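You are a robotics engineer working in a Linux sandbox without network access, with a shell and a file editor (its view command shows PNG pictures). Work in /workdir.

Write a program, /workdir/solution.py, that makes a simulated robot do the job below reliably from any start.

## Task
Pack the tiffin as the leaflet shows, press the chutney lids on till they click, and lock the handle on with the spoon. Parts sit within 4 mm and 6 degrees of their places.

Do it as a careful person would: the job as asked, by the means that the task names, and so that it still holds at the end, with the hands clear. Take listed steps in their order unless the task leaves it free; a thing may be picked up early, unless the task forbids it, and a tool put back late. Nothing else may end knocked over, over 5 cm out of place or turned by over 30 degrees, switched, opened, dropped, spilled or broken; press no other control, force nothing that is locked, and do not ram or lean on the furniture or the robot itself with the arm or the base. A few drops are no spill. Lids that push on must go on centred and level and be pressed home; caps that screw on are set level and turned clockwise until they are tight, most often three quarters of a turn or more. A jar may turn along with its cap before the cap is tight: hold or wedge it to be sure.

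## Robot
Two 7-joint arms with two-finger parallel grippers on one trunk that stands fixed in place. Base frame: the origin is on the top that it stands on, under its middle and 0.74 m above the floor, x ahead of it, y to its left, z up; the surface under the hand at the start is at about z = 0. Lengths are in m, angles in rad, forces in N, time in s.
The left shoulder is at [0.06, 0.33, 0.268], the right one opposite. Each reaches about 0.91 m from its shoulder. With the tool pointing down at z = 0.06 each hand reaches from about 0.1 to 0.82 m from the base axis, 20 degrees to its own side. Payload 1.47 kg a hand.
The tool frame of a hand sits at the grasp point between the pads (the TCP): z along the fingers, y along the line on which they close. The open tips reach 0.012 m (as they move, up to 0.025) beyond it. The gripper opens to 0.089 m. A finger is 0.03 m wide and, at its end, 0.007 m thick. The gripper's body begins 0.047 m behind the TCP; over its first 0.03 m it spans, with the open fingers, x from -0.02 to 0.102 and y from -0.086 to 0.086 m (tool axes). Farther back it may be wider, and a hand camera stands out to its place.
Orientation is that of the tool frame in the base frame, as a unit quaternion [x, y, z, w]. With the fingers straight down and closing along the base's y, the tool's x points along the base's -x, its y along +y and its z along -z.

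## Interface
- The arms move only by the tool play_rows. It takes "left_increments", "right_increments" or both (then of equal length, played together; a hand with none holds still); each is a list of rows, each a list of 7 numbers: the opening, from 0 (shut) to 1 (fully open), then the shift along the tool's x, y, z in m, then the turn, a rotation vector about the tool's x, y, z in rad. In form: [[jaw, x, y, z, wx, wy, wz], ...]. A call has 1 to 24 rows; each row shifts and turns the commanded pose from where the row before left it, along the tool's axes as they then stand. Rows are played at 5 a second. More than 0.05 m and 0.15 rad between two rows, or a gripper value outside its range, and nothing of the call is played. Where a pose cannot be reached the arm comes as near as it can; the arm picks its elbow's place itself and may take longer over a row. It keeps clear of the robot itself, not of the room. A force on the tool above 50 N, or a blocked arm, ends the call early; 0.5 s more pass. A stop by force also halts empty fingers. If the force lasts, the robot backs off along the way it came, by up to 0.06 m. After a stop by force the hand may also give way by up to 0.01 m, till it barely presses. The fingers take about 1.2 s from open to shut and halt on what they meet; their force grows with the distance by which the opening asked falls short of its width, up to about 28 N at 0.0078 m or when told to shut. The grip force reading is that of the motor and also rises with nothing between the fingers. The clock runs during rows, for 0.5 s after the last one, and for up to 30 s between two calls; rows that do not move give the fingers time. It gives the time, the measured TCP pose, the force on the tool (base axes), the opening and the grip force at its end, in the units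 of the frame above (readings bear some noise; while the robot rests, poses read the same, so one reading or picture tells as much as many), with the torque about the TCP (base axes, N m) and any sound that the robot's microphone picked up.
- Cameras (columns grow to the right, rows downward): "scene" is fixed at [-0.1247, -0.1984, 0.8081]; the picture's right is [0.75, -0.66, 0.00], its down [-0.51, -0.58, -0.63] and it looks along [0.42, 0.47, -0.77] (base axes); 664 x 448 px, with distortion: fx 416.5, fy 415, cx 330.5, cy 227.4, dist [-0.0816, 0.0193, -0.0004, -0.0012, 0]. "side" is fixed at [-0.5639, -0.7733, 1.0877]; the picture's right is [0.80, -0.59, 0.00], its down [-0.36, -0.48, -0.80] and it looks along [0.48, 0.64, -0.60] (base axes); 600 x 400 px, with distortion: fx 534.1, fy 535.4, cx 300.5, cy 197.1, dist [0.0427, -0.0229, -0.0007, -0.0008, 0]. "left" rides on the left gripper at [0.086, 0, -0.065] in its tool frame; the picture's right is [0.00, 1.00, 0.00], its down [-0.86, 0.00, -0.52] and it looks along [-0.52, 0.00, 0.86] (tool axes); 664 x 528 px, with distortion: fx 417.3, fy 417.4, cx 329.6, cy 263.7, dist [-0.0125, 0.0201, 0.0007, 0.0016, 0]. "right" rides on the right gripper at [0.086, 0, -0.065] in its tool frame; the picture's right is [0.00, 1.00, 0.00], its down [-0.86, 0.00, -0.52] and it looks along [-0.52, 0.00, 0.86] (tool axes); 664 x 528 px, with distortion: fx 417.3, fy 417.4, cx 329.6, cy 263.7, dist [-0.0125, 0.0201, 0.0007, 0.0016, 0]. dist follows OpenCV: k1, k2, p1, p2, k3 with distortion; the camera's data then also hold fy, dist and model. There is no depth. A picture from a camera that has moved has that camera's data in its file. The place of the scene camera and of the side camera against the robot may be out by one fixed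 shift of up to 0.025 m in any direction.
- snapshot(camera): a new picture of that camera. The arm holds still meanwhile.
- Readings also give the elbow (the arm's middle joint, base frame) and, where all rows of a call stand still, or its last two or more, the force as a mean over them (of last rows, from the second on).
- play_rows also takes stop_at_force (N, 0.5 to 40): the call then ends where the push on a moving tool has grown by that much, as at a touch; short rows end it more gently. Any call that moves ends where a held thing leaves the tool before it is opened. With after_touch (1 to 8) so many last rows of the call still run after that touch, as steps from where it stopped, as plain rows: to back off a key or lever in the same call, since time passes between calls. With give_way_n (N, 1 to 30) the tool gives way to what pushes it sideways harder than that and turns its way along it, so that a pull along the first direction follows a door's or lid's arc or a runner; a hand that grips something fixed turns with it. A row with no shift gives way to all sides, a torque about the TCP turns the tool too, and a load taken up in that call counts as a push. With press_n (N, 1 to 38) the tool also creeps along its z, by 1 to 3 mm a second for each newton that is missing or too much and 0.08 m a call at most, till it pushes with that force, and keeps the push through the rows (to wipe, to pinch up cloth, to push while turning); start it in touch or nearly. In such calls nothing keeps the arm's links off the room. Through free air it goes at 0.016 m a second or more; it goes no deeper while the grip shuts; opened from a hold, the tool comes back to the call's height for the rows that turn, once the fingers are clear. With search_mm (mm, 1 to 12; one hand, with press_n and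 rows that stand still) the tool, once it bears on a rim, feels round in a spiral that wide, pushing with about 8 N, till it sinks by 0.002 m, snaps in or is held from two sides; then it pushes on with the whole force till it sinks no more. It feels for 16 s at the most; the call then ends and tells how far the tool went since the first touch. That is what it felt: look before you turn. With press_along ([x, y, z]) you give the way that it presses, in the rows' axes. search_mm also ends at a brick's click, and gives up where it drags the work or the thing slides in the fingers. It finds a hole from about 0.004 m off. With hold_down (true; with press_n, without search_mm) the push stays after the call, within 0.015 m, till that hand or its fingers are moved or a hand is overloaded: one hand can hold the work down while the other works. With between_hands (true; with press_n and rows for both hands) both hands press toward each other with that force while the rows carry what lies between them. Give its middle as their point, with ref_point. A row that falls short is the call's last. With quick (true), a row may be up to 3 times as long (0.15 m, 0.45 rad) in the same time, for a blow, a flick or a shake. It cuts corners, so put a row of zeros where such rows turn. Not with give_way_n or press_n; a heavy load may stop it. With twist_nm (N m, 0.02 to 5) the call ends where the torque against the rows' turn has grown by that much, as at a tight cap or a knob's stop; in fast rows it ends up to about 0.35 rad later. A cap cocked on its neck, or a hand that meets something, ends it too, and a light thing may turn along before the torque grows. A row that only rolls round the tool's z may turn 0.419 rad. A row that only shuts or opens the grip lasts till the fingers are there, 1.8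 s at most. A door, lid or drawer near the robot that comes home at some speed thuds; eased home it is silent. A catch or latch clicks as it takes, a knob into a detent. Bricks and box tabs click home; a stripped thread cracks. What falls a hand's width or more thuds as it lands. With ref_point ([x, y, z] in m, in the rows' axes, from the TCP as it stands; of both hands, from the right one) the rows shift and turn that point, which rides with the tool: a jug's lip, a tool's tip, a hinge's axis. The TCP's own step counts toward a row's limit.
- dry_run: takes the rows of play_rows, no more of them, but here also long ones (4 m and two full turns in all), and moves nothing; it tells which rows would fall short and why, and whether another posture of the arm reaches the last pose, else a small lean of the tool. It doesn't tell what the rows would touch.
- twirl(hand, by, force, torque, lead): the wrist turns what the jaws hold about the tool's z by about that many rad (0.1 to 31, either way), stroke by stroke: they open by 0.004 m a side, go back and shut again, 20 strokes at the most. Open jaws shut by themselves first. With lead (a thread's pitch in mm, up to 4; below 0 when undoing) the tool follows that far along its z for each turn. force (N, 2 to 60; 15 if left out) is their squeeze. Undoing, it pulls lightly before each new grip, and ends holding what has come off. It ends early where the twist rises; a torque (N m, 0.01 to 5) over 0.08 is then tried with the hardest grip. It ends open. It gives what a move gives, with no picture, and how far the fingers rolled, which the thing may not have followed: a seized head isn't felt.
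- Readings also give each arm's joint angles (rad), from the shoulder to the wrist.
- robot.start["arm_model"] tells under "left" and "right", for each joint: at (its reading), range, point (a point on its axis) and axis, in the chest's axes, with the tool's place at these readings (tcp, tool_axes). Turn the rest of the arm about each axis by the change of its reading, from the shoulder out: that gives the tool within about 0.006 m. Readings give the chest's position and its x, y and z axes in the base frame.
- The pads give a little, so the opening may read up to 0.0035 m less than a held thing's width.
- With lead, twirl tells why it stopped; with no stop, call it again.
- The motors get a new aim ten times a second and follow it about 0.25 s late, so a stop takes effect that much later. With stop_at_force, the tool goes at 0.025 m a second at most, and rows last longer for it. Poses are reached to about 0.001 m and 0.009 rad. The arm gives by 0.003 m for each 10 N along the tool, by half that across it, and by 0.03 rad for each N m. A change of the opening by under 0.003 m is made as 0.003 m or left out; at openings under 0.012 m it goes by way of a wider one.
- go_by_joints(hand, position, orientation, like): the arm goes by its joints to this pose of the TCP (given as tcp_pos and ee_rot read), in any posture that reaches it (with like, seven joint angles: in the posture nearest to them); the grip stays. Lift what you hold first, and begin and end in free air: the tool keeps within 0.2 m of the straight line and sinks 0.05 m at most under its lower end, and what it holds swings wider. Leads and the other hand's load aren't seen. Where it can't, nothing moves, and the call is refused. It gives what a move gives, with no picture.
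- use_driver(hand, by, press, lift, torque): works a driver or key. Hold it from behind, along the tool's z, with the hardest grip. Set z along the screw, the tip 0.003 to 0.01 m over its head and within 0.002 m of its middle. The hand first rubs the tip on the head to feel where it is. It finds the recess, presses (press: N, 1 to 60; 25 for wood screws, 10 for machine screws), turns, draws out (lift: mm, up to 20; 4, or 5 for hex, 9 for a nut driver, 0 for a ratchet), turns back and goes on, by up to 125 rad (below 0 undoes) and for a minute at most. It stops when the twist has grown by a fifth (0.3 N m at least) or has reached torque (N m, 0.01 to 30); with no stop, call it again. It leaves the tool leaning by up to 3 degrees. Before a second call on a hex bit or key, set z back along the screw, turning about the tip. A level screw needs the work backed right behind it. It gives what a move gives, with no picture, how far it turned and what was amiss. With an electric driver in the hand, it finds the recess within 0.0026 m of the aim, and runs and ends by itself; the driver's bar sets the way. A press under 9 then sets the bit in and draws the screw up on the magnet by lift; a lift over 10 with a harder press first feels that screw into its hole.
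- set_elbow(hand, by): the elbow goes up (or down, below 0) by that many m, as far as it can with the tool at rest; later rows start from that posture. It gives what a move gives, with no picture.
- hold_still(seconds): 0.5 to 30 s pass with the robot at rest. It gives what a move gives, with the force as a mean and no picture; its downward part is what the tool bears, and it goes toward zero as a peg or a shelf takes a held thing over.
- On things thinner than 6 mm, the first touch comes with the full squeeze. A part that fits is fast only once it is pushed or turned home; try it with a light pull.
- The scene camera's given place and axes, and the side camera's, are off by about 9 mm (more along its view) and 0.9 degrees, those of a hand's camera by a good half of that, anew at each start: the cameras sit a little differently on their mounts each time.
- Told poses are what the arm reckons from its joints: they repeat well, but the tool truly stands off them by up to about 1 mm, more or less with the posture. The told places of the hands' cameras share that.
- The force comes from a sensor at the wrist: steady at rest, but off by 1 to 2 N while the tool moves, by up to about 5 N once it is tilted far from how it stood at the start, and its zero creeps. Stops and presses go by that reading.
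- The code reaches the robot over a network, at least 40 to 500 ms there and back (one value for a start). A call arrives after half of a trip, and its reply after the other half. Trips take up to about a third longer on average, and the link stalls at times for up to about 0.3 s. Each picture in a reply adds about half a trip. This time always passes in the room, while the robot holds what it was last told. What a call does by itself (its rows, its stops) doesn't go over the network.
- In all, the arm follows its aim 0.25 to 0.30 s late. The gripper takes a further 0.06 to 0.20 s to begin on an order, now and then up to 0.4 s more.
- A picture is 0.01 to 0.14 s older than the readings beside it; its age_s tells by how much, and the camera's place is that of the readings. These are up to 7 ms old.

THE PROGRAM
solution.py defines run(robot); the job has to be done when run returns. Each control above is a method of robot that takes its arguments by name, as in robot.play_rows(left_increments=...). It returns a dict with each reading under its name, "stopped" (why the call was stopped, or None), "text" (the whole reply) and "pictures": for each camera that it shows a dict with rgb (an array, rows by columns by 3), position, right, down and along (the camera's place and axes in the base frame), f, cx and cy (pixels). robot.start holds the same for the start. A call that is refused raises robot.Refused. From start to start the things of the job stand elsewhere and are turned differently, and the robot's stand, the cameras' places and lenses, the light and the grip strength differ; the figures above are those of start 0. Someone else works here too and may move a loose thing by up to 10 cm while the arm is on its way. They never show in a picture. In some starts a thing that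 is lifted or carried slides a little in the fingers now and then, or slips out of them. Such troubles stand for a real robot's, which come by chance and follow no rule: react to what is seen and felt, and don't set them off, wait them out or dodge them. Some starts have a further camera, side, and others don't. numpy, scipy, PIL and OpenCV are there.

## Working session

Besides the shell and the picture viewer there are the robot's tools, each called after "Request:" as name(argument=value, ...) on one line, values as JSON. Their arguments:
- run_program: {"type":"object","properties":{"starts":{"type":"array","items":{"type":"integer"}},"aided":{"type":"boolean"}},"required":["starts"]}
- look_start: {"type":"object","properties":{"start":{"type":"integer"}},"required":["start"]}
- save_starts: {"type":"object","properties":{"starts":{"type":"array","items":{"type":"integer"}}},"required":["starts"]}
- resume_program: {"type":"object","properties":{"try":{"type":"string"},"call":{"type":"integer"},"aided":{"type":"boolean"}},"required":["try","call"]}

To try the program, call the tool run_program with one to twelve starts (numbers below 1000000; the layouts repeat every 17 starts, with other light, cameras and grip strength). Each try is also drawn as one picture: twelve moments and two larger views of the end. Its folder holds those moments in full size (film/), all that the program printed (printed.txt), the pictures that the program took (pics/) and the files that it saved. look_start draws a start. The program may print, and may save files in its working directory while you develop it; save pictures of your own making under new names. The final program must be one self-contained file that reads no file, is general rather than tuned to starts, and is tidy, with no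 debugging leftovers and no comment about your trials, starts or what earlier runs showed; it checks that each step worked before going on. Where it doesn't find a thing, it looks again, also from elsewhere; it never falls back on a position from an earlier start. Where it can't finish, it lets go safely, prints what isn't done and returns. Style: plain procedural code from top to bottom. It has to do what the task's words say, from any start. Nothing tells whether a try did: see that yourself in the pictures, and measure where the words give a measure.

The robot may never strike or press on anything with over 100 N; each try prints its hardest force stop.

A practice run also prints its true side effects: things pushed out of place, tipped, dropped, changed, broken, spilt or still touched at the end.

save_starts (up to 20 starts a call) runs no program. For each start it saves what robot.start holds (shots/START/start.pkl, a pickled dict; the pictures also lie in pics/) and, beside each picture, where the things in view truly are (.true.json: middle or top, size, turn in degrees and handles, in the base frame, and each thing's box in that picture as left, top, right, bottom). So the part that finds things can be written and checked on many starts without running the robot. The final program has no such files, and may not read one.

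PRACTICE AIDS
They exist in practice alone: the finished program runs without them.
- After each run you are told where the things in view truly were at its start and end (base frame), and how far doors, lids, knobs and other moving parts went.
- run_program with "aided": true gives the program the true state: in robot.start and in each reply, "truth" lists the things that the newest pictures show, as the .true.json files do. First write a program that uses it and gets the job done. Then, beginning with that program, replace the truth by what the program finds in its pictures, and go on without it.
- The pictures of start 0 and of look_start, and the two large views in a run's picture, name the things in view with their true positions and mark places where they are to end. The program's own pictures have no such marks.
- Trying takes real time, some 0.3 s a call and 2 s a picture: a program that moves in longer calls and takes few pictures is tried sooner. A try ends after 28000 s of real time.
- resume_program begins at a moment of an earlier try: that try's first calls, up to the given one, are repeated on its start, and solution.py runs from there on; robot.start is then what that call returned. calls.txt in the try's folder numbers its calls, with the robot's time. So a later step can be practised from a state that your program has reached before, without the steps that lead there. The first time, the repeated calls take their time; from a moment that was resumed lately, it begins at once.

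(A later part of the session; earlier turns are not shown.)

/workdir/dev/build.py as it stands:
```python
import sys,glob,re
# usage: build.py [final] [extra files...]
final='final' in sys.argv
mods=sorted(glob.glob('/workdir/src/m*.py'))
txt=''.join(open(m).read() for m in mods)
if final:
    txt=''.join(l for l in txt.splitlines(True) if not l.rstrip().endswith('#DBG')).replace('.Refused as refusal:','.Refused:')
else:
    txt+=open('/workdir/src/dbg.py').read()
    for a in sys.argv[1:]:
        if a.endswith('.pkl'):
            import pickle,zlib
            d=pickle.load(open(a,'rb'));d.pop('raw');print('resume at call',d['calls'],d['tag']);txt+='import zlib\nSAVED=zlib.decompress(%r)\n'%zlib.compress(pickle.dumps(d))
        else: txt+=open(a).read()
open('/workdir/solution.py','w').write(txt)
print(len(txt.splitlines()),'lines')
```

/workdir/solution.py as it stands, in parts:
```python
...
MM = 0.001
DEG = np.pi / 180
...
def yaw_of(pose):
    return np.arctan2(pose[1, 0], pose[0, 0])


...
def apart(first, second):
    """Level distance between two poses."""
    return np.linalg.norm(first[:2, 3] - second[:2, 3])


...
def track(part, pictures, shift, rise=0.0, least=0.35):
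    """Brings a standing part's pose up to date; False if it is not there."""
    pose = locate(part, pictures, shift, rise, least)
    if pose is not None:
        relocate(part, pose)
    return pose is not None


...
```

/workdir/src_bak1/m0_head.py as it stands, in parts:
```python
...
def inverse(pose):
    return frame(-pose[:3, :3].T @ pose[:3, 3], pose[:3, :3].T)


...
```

```bash
cd /workdir; sed -n 1720,2206p solution.py
```

```text
def target_of(part, plan):
    return (landing_of(part) if plan["spot"] is None else plan["spot"]) @ plan["seat_turn"]


def rise_to(hand, height):
    aim = state["aim"][hand]
    return glide(hand, raised(aim, max(height - aim[2, 3], 3 * MM)))


def height_of(hand, joints):
    return joint_frames(hand, joints)[7][2, 3]


def withdraw(hand, opening, joints):
    """Opens the fingers and lifts the tool to the height that it has in a posture."""
    set_jaw(hand, opening)
    rise_to(hand, height_of(hand, joints))


def squeeze(part, plan):
    """Shuts the fingers, on food no further than it takes to bear; False if they are not on the part then."""
    hand, soft = plan["hand"], part["kind"] in FOOD
    for notch in np.arange(5) + min(part["misses"], 2) if soft else [0]:
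        set_jaw(hand, plan["loose"])
        set_jaw(hand, plan["tight"] - 0.8 * MM * notch, MM * soft)
        held_open = part["kind"] == "roll" or opening_now(hand) - state["jaw"][hand] > 0.5 * MM
        if held_open and state["now"][hand + "_grasp_force"] > (1 if part["kind"] == "roll" else 2.8):
            return abs(opening_now(hand) - plan["width"]) < 3 * MM
    return False


def pick_up(part, plan):
    """Looks at the part under the hand and shuts the fingers on it; False if that fails."""
    hand = plan["hand"]
    set_jaw(hand, plan["wide"])
    glide(hand, raised(part["pose"] @ plan["tool"], 0.056))
    pose = locate(part, [take_picture(hand)], (1 if part["packed"] else 4) * MM)
    if pose is None:
        part["lost"] = not part["packed"]
        return False
    if not part["packed"]:
        part["pose"] = pose
    low, lead = part["pose"] @ plan["tool"], shortfall(hand)
    if glide(hand, raised(low, 0.035)) and not glide(hand, at(*(lead + shortfall(hand)) * 0.4) @ low, 2.5 * MM, 4):
        glide(hand, raised(tool_now(hand), 1.5 * MM))
    high = (tool_now(hand) - low)[2, 3]
    plan["gripped"] = inverse(raised(low, high)) @ part["pose"]
    if high < 3.5 * MM and squeeze(part, plan):
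        return True
    state["refused"].append((hand, plan["over_part"]))
    return False


def pick_up_steadied(laddu, plan):
    """Picks a laddu up, having let it go just over its plate a few times first.

    So it rolls onto its steady side there and not in the tin, and it shows to which side it settles when let go.
    """
    hand = plan["hand"]
    laddu["pose"] = raised(laddu["pose"], min(RESTS_AT["laddu"] - laddu["pose"][2, 3], 0))
    for releases in range(7):
        before = laddu["pose"]
        if releases:
            glide(hand, raised(state["aim"][hand], drop_of(laddu, plan["tool"])))
        if not pick_up(laddu, plan):
            return False
        if releases >= 3 and apart(before, laddu["pose"]) < 4.3 * MM:
            plan["seat_turn"] = plan["seat_turn"] @ at(y=-0.85 * (inverse(before) @ laddu["pose"])[1, 3])
            break
    return True


def held_form(part, hand):
    """A part's shape in the fingers, which squash a roll."""
    form = part["form"]
    return dict(form, bodies=[form["bodies"][0] * (1, opening_now(hand) / 0.028, 1)]) if part["kind"] == "roll" else form


def pinch_of(tool):
    """A level frame in the middle of the pads, with y along the line on which they close."""
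    return tool @ frame((0, 0, 0.015), rot_y(-np.arcsin(tool[2, 0])))


def fit_held(form, picture, held, play):
    """The score and the pose in the tool frame with which a picture shows a held part, within some play of a pose."""
    tool = picture["tool"]
    pose = fit(form, tool @ held, [picture], np.multiply(play, [MM] * 3 + [DEG] * 3), pinch_of(tool))
    return edge_score(form, pose, [picture]), inverse(tool) @ pose


def fit_gripped(part, plan, picture):
    play = PLAY_IN_GRIP.get(part["kind"], PLAY_IN_GRIP["tin"])
    return fit_held(held_form(part, plan["hand"]), picture, plan["gripped"], play)[1]


def take_stock(part, plan):
    """Notes how a part looks in the fingers when it has just been lifted."""
    picture = take_picture(plan["hand"])
    plan["seen"], plan["form"] = fit_gripped(part, plan, picture), held_form(part, plan["hand"])
    if part["tint"] == "steel":
        plan["form"] = as_seen(plan["form"], picture["tool"] @ plan["seen"], picture)


def measure_hold(part, plan):
    """Finds out how a part sits in the fingers. Gives the picture past the part, or None if they have lost it."""
    hand, form, before = plan["hand"], plan["form"], plan["seen"]
    picture = take_picture(hand)
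    view, tool = past_the_uprights(picture) if part["kind"] in THREADED else picture, picture["tool"]
    still_score = fit_held(form, view, before, [0.15] * 6)[0]
    play = SLIDE_ON_RIM if part["kind"] in VESSELS else SLIDE_IN_GRIP
    slides = [fit_held(form, view, at(z=sag) @ before, play) for sag in np.arange(0, sag_of(part) + MM, 8 * MM)]
    slid_score, slid = max(slides, key=lambda slide: slide[0] - 8 * abs((slide[1] - before)[2, 3]))
    pinch = inverse(tool) @ pinch_of(tool)
    shift, turn = np.linalg.norm(untwist(inverse(pinch) @ slid @ inverse(before) @ pinch).reshape(2, 3), axis=1)
    if abs(opening_now(hand) - plan["width"]) > 3.3 * MM or part["tint"] != "steel" and max(still_score, slid_score) < 0.33:
        return None
    if slid_score > max(still_score + 0.1, 0.42) and (shift > 1.6 * MM or turn > 1.15 * DEG):
        plan["seen"], plan["gripped"] = slid, slid @ inverse(before) @ plan["gripped"]
    plan["held"] = fit_gripped(part, plan, view) if part["kind"] in ("spoon", "pot", "lid") else plan["gripped"]
    return masked(picture, hulls_of(part["kind"], tool @ plan["seen"]))


def take_aim(part, plan):
    """Measures the held part and its seat in one picture; False if either is not there, or if the stack has moved."""
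    picture, host = measure_hold(part, plan), state["parts"][part["host"]]
    if picture is None or plan["spot"] is not None:
        return picture is not None
    if host["kind"] != "carrier":
        return track(host, [picture], 0.7 * MM)
    pose = locate(host, [picture], MM)
    return pose is not None and apart(pose, host["pose"]) < 2.4 * MM and abs(yaw_of(inverse(pose) @ host["pose"])) < 1.7 * DEG


def tool_over_seat(part, plan, height):
    """The tool pose that holds a part that far over its seat."""
    return raised(target_of(part, plan), height) @ inverse(plan["held"])


def deliver(part, plan):
    """Lifts a gripped part, carries it along the plan's route and seats it; False if it is lost or stopped on the way."""
    hand = plan["hand"]
    state["slipped at"], part["packed"], plan["held"] = None, False, plan["gripped"]
    if not is_stuck(part):
        part["stood"] = part["pose"]
    glide(hand, raised(state["aim"][hand], 6 * MM))
    take_stock(part, plan)
    rise_to(hand, height_of(hand, plan["over_part"]))
    if not all(travel(hand, joints, part["name"], plan["laden"]) for joints in plan["route"][1:]):
        return False
    if part["kind"] == "spoon" and plan["spot"] is None:
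        return thread_spoon(part, plan)
    for hops in HOPS:
        if lower(part, plan, hops):
            return True
        rise_to(hand, height_of(hand, plan["over_seat"]))
    return False


def put_back(part, plan):
    """Returns a part that could not be seated to where it was taken from, or else sets it down where the hand is."""
    hand, slipped_at = plan["hand"], state["slipped at"]
    if opening_now(hand) > plan["width"] - 3.3 * MM:
        low = raised(part["pose"], 0.01 if part["kind"] in FOOD else -3 * MM) @ inverse(plan["held"])
        if not (travel(hand, plan["over_part"], part["name"], plan["laden"]) and glide(hand, raised(low, 0.04), stop=4)):
            low = raised(state["aim"][hand], (low - state["aim"][hand])[2, 3])
        glide(hand, low, MM, 2)
    if slipped_at is not None:
        part["pose"] = at(*(slipped_at @ plan["held"])[:2, 3])
    part["lost"] = True
    withdraw(hand, plan["loose"], plan["over_part"])


def set_down(part, plan, hops):
    """Feels a held part down onto its seat; where it catches on the way, it is tried again a little to each side.

    A tin goes down midway between the uprights, and at the last over to the middle of the one that it nests in.
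    """
    hand, final, steel, lead = plan["hand"], plan["spot"] is None, part["tint"] == "steel", np.zeros(3)
    nest = 0.8 * (top_vessel()["pose"] - seat_of(top_vessel()))[:2, 3] * (final and part["kind"] in VESSELS)
    for aside in hops:
        drop = drop_of(part, inverse(plan["held"])) * final
        low = at(*aside) @ tool_over_seat(part, plan, drop)
        start = (state["aim"][hand] - low)[2, 3]
        stages = [start - 3 * MM, *np.arange(start - 6 * MM, 0.02, -0.019)] if steel else []
        for height in [height for height in stages + [0.016, 0.013, 0.010] if height < start - 2 * MM]:
            stage = at(*nest * (height < 0.015), height) @ low
            if not glide(hand, at(*lead) @ stage, (0.8 if steel else 3) * MM, 2.2):
                break
            # The arm stops a little beside its aim, so the aim is made to lead by as much.
            lead += 0.6 * (stage - tool_now(hand))[:3, 3]
        else:
            glide(hand, at(*lead) @ at(*nest, 0 if drop else -3.5 * MM) @ low, (1.2 if drop else 0.6) * MM, 2)
        short = (tool_now(hand) - low)[2, 3]
        if steel and measure_hold(part, plan) is None:
            break
        # A tin that hangs on an upright may turn in the fingers instead of stopping them.
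        tilt = tilt_of(inverse(target_of(part, plan)) @ tool_now(hand) @ plan["held"])
        if short < (9 if not final else 2.8 if steel else 4.5) * MM and tilt < 4 * DEG:
            return True
        glide(hand, raised(state["aim"][hand], 0.011 + 0.07 * tilt), 2 * MM)
    return False


def lower(part, plan, hops):
    """Lowers a held part onto its seat; False if it is lost or stopped on the way."""
    hand = plan["hand"]
    height = (state["aim"][hand] - tool_over_seat(part, plan, 0))[2, 3]
    for height in [height] + [0.047] * bool(part["tint"] != "steel" and height > 0.06):
        if not (glide(hand, tool_over_seat(part, plan, height)) and take_aim(part, plan)
                and glide(hand, tool_over_seat(part, plan, height))):
            return False
    return set_down(part, plan, hops)


def shift_over(part, hand):
    """Takes a gripped part the last few millimetres to its seat. A laddu tends to roll, so every other time it is lifted."""
    start, lifted = tool_now(hand), part["kind"] == "laddu" and part["tries"] % 2 == 1
    lift = (2.2 if lifted else 0.5) * MM
    goal = at(*offset_of(part), lift) @ start
    if lifted:
        glide(hand, raised(start, lift), 0.7 * MM, 2.5)
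    if glide(hand, goal, 0.7 * MM, 2.5):
        glide(hand, at(*shortfall(hand)[:2] * 0.7, 0.5 * MM - lift) @ goal, 0.7 * MM, 2.5)


def move_part(part, plan):
    """Carries a plan out. What is packed already is only shifted, except for a lid that would not click."""
    hand = plan["hand"]
    part["pose"] = part["pose"] @ plan["pick_turn"]
    rolls_on = part["kind"] == "laddu" and plan["spot"] is None and part["pose"][2, 3] < 0.01
    if not (pick_up_steadied if rolls_on else pick_up)(part, plan):
        withdraw(hand, plan["wide"], plan["over_part"])
        return
    if part["packed"] and part["kind"] != "lid":
        shift_over(part, hand)
    elif deliver(part, plan):
        part["tries"] = 0
    else:
        put_back(part, plan)
        part["misses"] += 1
        return
    withdraw(hand, plan["loose"], plan["over_seat"])
    part.update(pose=target_of(part, dict(plan, seat_turn=at())), packed=plan["spot"] is None)
    state["refused"] = state["refused"][-4:]


def clicked():
    return any("snap" in sound or "click" in sound for sound in state["heard"])


def press_lid(lid, hand):
    """Presses on the lid that the shut fingers touch, harder step by step, until it clicks."""
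    aim, here, free, give = state["aim"][hand], tool_now(hand), force_now(hand), np.zeros(2)
    for _ in range(18):
        drift, push = (tool_now(hand) - here)[:3, 3], force_now(hand) - free
        if clicked() or push[2] > 39 or drift[2] < -5 * MM:
            break
        # The loaded arm bends sideways as well; the aim leads against that, so that the pot is not dragged.
        error = drift[:2] - 0.15 * MM * push[:2]
        give += 0.4 * error
        if not urge(hand, (*(-give - 0.7 * error), -2.3 * MM)):
            break
    urge(hand, (raised(aim, 3 * MM) - state["aim"][hand])[:3, 3], 8)
    if clicked():
        lid.update(fast=True, tries=0)


def drag(part, hand, way):
    """Bears lightly on the part that the shut fingers touch, and draws it along a level way."""
    goal, free = tool_now(hand)[:2, 3] + way, force_now(hand)
    for _ in range(6):
        if (force_now(hand) - free)[2] < 1.3:
            urge(hand, (0, 0, -(0.4 if part["kind"] == "laddu" else 0.8) * MM))
    for _ in range(4):
        rest = 0.7 * (goal - tool_now(hand)[:2, 3])
        rows = 3 + int(np.linalg.norm(rest) / (2 * MM))
        if not urge(hand, (*rest, 0), rows, stop_at_force=4 if part["kind"] in FOOD else 14):
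            return
    urge(hand, (*-shortfall(hand)[:2], 0), 2)


def push_roll(roll, hand):
    """Pushes a roll in to its goal with the back of the finger that stands between it and the tin's wall."""
    start, goal = state["aim"][hand], goal_of(roll)
    for _ in range(2):
        beside = moved(inverse(goal), tool_now(hand)[:3, 3])[1]
        way = np.sign(beside) * (26.4 * MM + opening_now(hand) / 2) - beside
        if way * beside > 0 or not glide(hand, at(*way * goal[:3, 1]) @ state["aim"][hand], 0.7 * MM, 2):
            break
    glide(hand, start, 2 * MM)


def touch(part, plan):
    """Carries out a plan to press, tap, push or drag a part; False if the hand does not get there."""
    hand, low = plan["hand"], plan["low"]
    set_jaw(hand, plan["wide"])
    if not (go_empty(hand, plan["over_part"]) and within_reach(hand, [low])):
        return False
    if glide(hand, raised(low, 0.016), 3 * MM, 4):
        low = at(*shortfall(hand)) @ low
        if plan["deed"] == "tap":
            for height in (-4, 12, -4):
                glide(hand, raised(low, height * MM), 5 * MM, 4)
        elif plan["deed"] == "push":
            if glide(hand, low, 1.5 * MM, 2.5):
                push_roll(part, hand)
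        elif not (glide(hand, raised(low, 4 * MM), 0.7 * MM, 2.5) and glide(hand, raised(low, -5 * MM), 0.4 * MM, 2)):
            if plan["deed"] == "press":
                press_lid(part, hand)
            else:
                drag(part, hand, plan["way"])
                part.update(pose=at(*plan["way"]) @ part["pose"], lost=not part["packed"])
    rise_to(hand, height_of(hand, plan["over_part"]))
    return True


def is_seated(part):
    """Whether a part is packed and needs no setting right; the more often that was tried, the more is let pass."""
    if not (part["packed"] and part["fast"]):
        return False
    lidded = part["name"] in [other["host"] for other in open_parts()]
    movable = part["kind"] in FOOD + ("pot", "lid", "spoon") and not lidded
    return not movable or error_of(part) < (2.3 + 0.12 * part["tries"]) * MM


def try_to_seat(part):
    """Makes one attempt at getting a part to its place; False if there is no way left to try."""
    for _ in range(20):
        plan = choose_plan(part)
        if plan["cost"] == np.inf:
            break
        if state["measured by"] != plan["hand"] and plan["spot"] is None:
            if not inspect_stack(plan["hand"]):
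                break
        elif "low" in plan:
            if take_over(plan["hand"]) and touch(part, plan):
                return True
        elif take_over(plan["hand"]) and rehearse(part, plan):
            state["heard"] = []
            move_part(part, plan)
            return True
    return False


def thread_spoon(part, plan):
    """Slides the held spoon through both uprights; where its tip butts, it is tried a little higher or lower."""
    def tool_at(out, up=1.5 * MM):
        return seat_of(part) @ at(out, 0, up) @ inverse(plan["held"])

    hand = plan["hand"]
    for out in (SPOON_RUN, SPOON_RUN - 4 * MM):
        if not (glide(hand, tool_at(out, 12 * MM), stop=3) and take_aim(part, plan)):
            return False
    for face in (0.0645, -0.0615):
        out, measured = face + 0.094 - part["place"][0, 3], plan["held"]
        for droop, swerve in [(0.3, 0), (1.8, 0), (-1.2, 0), (3.3, 0), (-2.7, 0), (4.8, 0), (6.3, 0), (2, 3), (2, -3)]:
            plan["held"] = measured @ BOWL @ twist(np.array([0, 0, 0, 0, -droop, swerve]) / 167) @ inverse(BOWL)
            glide(hand, tool_at(out + 3 * MM), 4 * MM, 4)
            through = glide(hand, tool_at(out - 9 * MM), 0.8 * MM, 1.5)
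            if through:
                break
            glide(hand, at(*seat_of(part)[:3, 0] * 6 * MM) @ state["aim"][hand])
        else:
            glide(hand, tool_at(SPOON_RUN + 4 * MM))
            return False
    glide(hand, tool_at(0, 0.5 * MM), MM, 2)
    return True


def first_amiss(part):
    """The first part up to a given one that is loose, or else one that lies open in the carrier and is not seated."""
    due = list(state["parts"].values())[:list(state["parts"]).index(part["name"]) + 1]
    loose = [other for other in due if not other["packed"]]
    return next((other for other in loose + [part] + open_parts() if not is_seated(other)), None)


def check_on(part):
    """Looks at what has become of a part and of the stack; False if that cannot be made out.

    A tin that stands proud of its seat, or that hides the stack, is searched for as one that is stuck.
    """
    made_out = inspect_stack(state["at work"])
    proud = part["packed"] and (part["pose"] - seat_of(part))[2, 3] > 2.7 * MM
    if part["kind"] not in VESSELS or made_out and not proud:
        return made_out
    part.update(packed=False, lost=True, misses=part["misses"] + 1)
    return find_again(part, state["at work"]) and is_stuck(part)


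def pack(part):
    """Takes a part to its place and sees to it that it, and all else that lies open in the carrier, sits right."""
    state["refused"] = []
    for _ in range(30):
        amiss = first_amiss(part)
        if amiss is None:
            return True
        amiss["tries"] += 1
        if try_to_seat(amiss):
            if amiss["misses"] > 7 or not check_on(amiss):
                break
        elif amiss["packed"] and amiss["fast"]:
            amiss["tries"] = np.inf
        else:
            break
    return False


def tap(tin):
    """Taps a tin's rim lightly with the fingertips, if a hand can get there."""
    for _ in range(5):
        plan = plan_touch(tin, "tap")
        if plan["cost"] == np.inf or take_over(plan["hand"]) and touch(tin, plan):
            return


def settle():
    """Has any laddu that rests unsteadily roll over before the cover hides it, and then sets it right."""
    last = open_parts()[-1]
    for _ in range(6):
        tap(top_vessel())
        call("hold_still", seconds=30)
        if not inspect_stack(state["at work"]):
            return False
        if first_amiss(last) is None:
            break
        if not pack(last):
            return False
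    return True


def choose_spoon_side():
    """Turns the carrier's frame so that the spoon goes in from the end that is easier to reach."""
    parts = state["parts"]
    carrier, spoon, costs = parts["carrier"], parts["spoon"], []
    state["parts"] = {"carrier": carrier, "spoon": spoon}
    for _ in range(2):
        carrier["pose"] = carrier["pose"] @ at(yaw=np.pi)
        cost = make_plan(spoon, seat_of(spoon))["cost"]
        costs.append((cost if cost < np.inf else 10 + plan_relay(spoon)["cost"], carrier["pose"]))
    carrier["pose"] = min(costs, key=lambda pair: pair[0])[1]
    state["parts"] = parts


def find_everything():
    """Measures the room, the cameras' mounts and all the parts; False if one stays missing."""
    pictures, used = look_round_the_room(), 0
    for phase in range(4):
        for hand in HANDS:
            pictures += survey(hand, phase)
            calibrate(hand, pictures)
        if find_parts(pictures[used:]):
            bare = measure_room(pictures)["bare"]
            state["room"].update(bare=bare, free=np.float32(ndimage.distance_transform_edt(bare) * ROOM_STEP))
            claim_room()
            return True
        used = len(pictures)
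    return False


def pack_all(waiting):
    """Packs the waiting parts in their order and strikes each off the list, until one cannot be packed."""
    if not find_everything():
        print("Not found:", ", ".join(name for name, part in state["parts"].items() if part["pose"] is None))
        return
    choose_spoon_side()
    while waiting and (waiting[0]["kind"] != "cover" or settle()) and pack(waiting[0]):
        waiting.pop(0)


def run(robot):
    state.clear()
    state.update({"robot": robot, "now": dict(robot.start), "refused": [], "at work": "right", "measured by": None,
                  "mount": dict.fromkeys(HANDS, np.zeros(6)), "balance": dict.fromkeys(HANDS, np.ones(3)),
                  "bias": dict.fromkeys(HANDS, np.zeros(2)),
                  "jaw": dict.fromkeys(HANDS, FULL_OPEN), "heard": [], "chance": np.random.default_rng(0)})
    state["aim"] = {hand: tool_now(hand) for hand in HANDS}
    state["parts"] = {name: {"name": name, "kind": kind, "tint": tint, "form": SHAPES[kind], "host": host,
                             "place": at(*np.multiply(place, MM)), "pose": None, "stood": None,
                             "packed": kind == "carrier", "fast": kind != "lid", "lost": False, "tries": 0, "misses": 0}
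                      for name, kind, tint, host, place in LEAFLET}
    waiting = list(state["parts"].values())[1:]
    pack_all(waiting)
    for hand in (state["at work"], OTHER[state["at work"]]):
        park(hand)
    waiting += [part for part in known_parts() if part["packed"] and error_of(part) > TOLERANCE]
    print("Not in place: " + ", ".join(part["name"] for part in waiting) if waiting else "The tiffin is packed and locked.")
```

```bash
cd /workdir; awk 'length>126{print FILENAME": "FNR": "length": "$0}' solution.py; cat dev/lint.py | head -40; cat dev/ed.py | head -40
```

```text
solution.py: 1619: 127:         if track(carrier, pictures, 1.5 * MM, 0.7 * MM, 0.42) and (top is carrier or track(top, pictures, 1.5 * MM, 0.7 * MM)):
import ast,re,builtins,symtable,collections
s=open('/workdir/solution.py').read();t=ast.parse(s)
names=collections.Counter(n.id for n in ast.walk(t) if isinstance(n,ast.Name) and isinstance(n.ctx,ast.Load))
top=[n.name for n in t.body if isinstance(n,ast.FunctionDef)]+[x.id for n in t.body if isinstance(n,ast.Assign) for x in n.targets if isinstance(x,ast.Name)]
top+=[a.asname or a.name for n in t.body if isinstance(n,(ast.Import,ast.ImportFrom)) for a in n.names]
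print('unused',[n for n in top if not names[n] and n!='run'],'twice',[n for n,c in collections.Counter(top).items() if c>1])
def walk(tb):
    for y in tb.get_symbols():
        if y.is_global() and y.is_referenced() and y.get_name() not in top and not hasattr(builtins,y.get_name()):print('undefined',tb.get_name(),y.get_name())
    for c in tb.get_children():walk(c)
walk(symtable.symtable(s,'s','exec'))
for f in t.body:
    if isinstance(f,ast.FunctionDef):
        L={n.id for n in ast.walk(f) if isinstance(n,ast.Name) and isinstance(n.ctx,ast.Load)}
        S={n.id for n in ast.walk(f) if isinstance(n,ast.Name) and isinstance(n.ctx,ast.Store)}|{a.arg for a in f.args.args}
        if S-L-{'_'}:print('unused local',f.name,S-L-{'_'})
print('long',[i+1 for i,l in enumerate(s.splitlines()) if len(l)>125],'debug',re.findall(r'DBG|note\(|truth|pickle|open\(',s))

import re
def sub(f,a,b,n=1):
    f='/workdir/src/'+[x for x in __import__('os').listdir('/workdir/src') if x.startswith(f)][0]
    s=open(f).read()
    assert a in s,(f,a)
    open(f,'w').write(s.replace(a,b) if n==0 else s.replace(a,b,n))
def put(text,after=None):
    """replace top-level functions by name in src; new ones go after the previous one"""
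    import glob
    for block in re.split(r'\n\n\n(?=def )',text.strip('\n')):
        name=re.match(r'def (\w+)',block).group(1);done=False
        for target in (name,after):
            for f in glob.glob('/workdir/src/m*.py'):
                s=open(f).read()
                m=re.search(r'^def %s\(.*?(?=\n\n\n|\n?\Z)'%target,s,re.S|re.M)
                if m:
                    open(f,'w').write(s[:m.start()]+(block if target==name else m.group(0)+'\n\n\n'+block)+s[m.end():]);done=True;break
            if done:break
        assert done,name
        after=name
def drop(name):
    import glob
    for f in glob.glob('/workdir/src/m*.py'):
        s=open(f).read()
        m=re.search(r'^def %s\(.*?(\n\n\n|\Z)'%name,s,re.S|re.M)
        if m: open(f,'w').write(s[:m.start()]+s[m.end():]);return
    assert 0,name
```

```bash
cd /workdir; cat > /tmp/e.py <<'EOF'
exec(open('dev/ed.py').read())
import glob
def anysub(a,b):
    for f in glob.glob('src/m*.py'):
        s=open(f).read()
        if a in s:
            open(f,'w').write(s.replace(a,b,1)); print(f); return
    assert 0,a
anysub("""        if track(carrier, pictures, 1.5 * MM, 0.7 * MM, 0.42) and (top is carrier or track(top, pictures, 1.5 * MM, 0.7 * MM)):
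""","""        stands = track(carrier, pictures, 1.5 * MM, 0.7 * MM, 0.42)
        if stands and (top is carrier or track(top, pictures, 1.5 * MM, 0.7 * MM)):
""")
anysub("""    return pose is not None and apart(pose, host["pose"]) < 2.4 * MM and abs(yaw_of(inverse(pose) @ host["pose"])) < 1.7 * DEG
""","""    return (pose is not None and apart(pose, host["pose"]) < 2.4 * MM
            and abs(yaw_of(inverse(pose) @ host["pose"])) < 1.7 * DEG)
""")
EOF
python3 /tmp/e.py; python3 dev/build.py final; python3 dev/lint.py | grep -v "undefined top"; rm -rf src_bak11; cp -r src src_bak11; cp solution.py src_bak11/solution.py; md5sum solution.py; cat dev/judge.py
```

```text
src/m9_act.py
src/m9_act.py
2208 lines
unused [] twice []
long [] debug []
6cec887fe1f0b6c78e789d8aaa56f15f  solution.py
import sys,numpy as np
# line: start cx cy yaw|kind x y;...  (mm, base frame); prints each part's offset from its nearest place in the carrier
P={'t':[(0,0)],'r':[(0,19),(0,-19)],'p':[(0,28.5),(0,-28.5)],'l':[(a,b) for a in(22,-22) for b in(22,-22)],'s':[(15.7,0),(-15.7,0)]}
for l in sys.stdin:
    if '|' not in l:continue
    h,b=l.split('|');n,x,y,w=h.split();w=np.radians(float(w));R=np.array([[np.cos(w),np.sin(w)],[-np.sin(w),np.cos(w)]]);o=[]
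    for it in b.split(';'):
        k,u,v=it.split();q=R@(float(u)-float(x),float(v)-float(y));o.append((k,np.linalg.norm(q-P[k],axis=1).min()))
    print(n,'worst %.1f'%max(d for _,d in o),' '.join('%s%.1f'%a for a in o))
```

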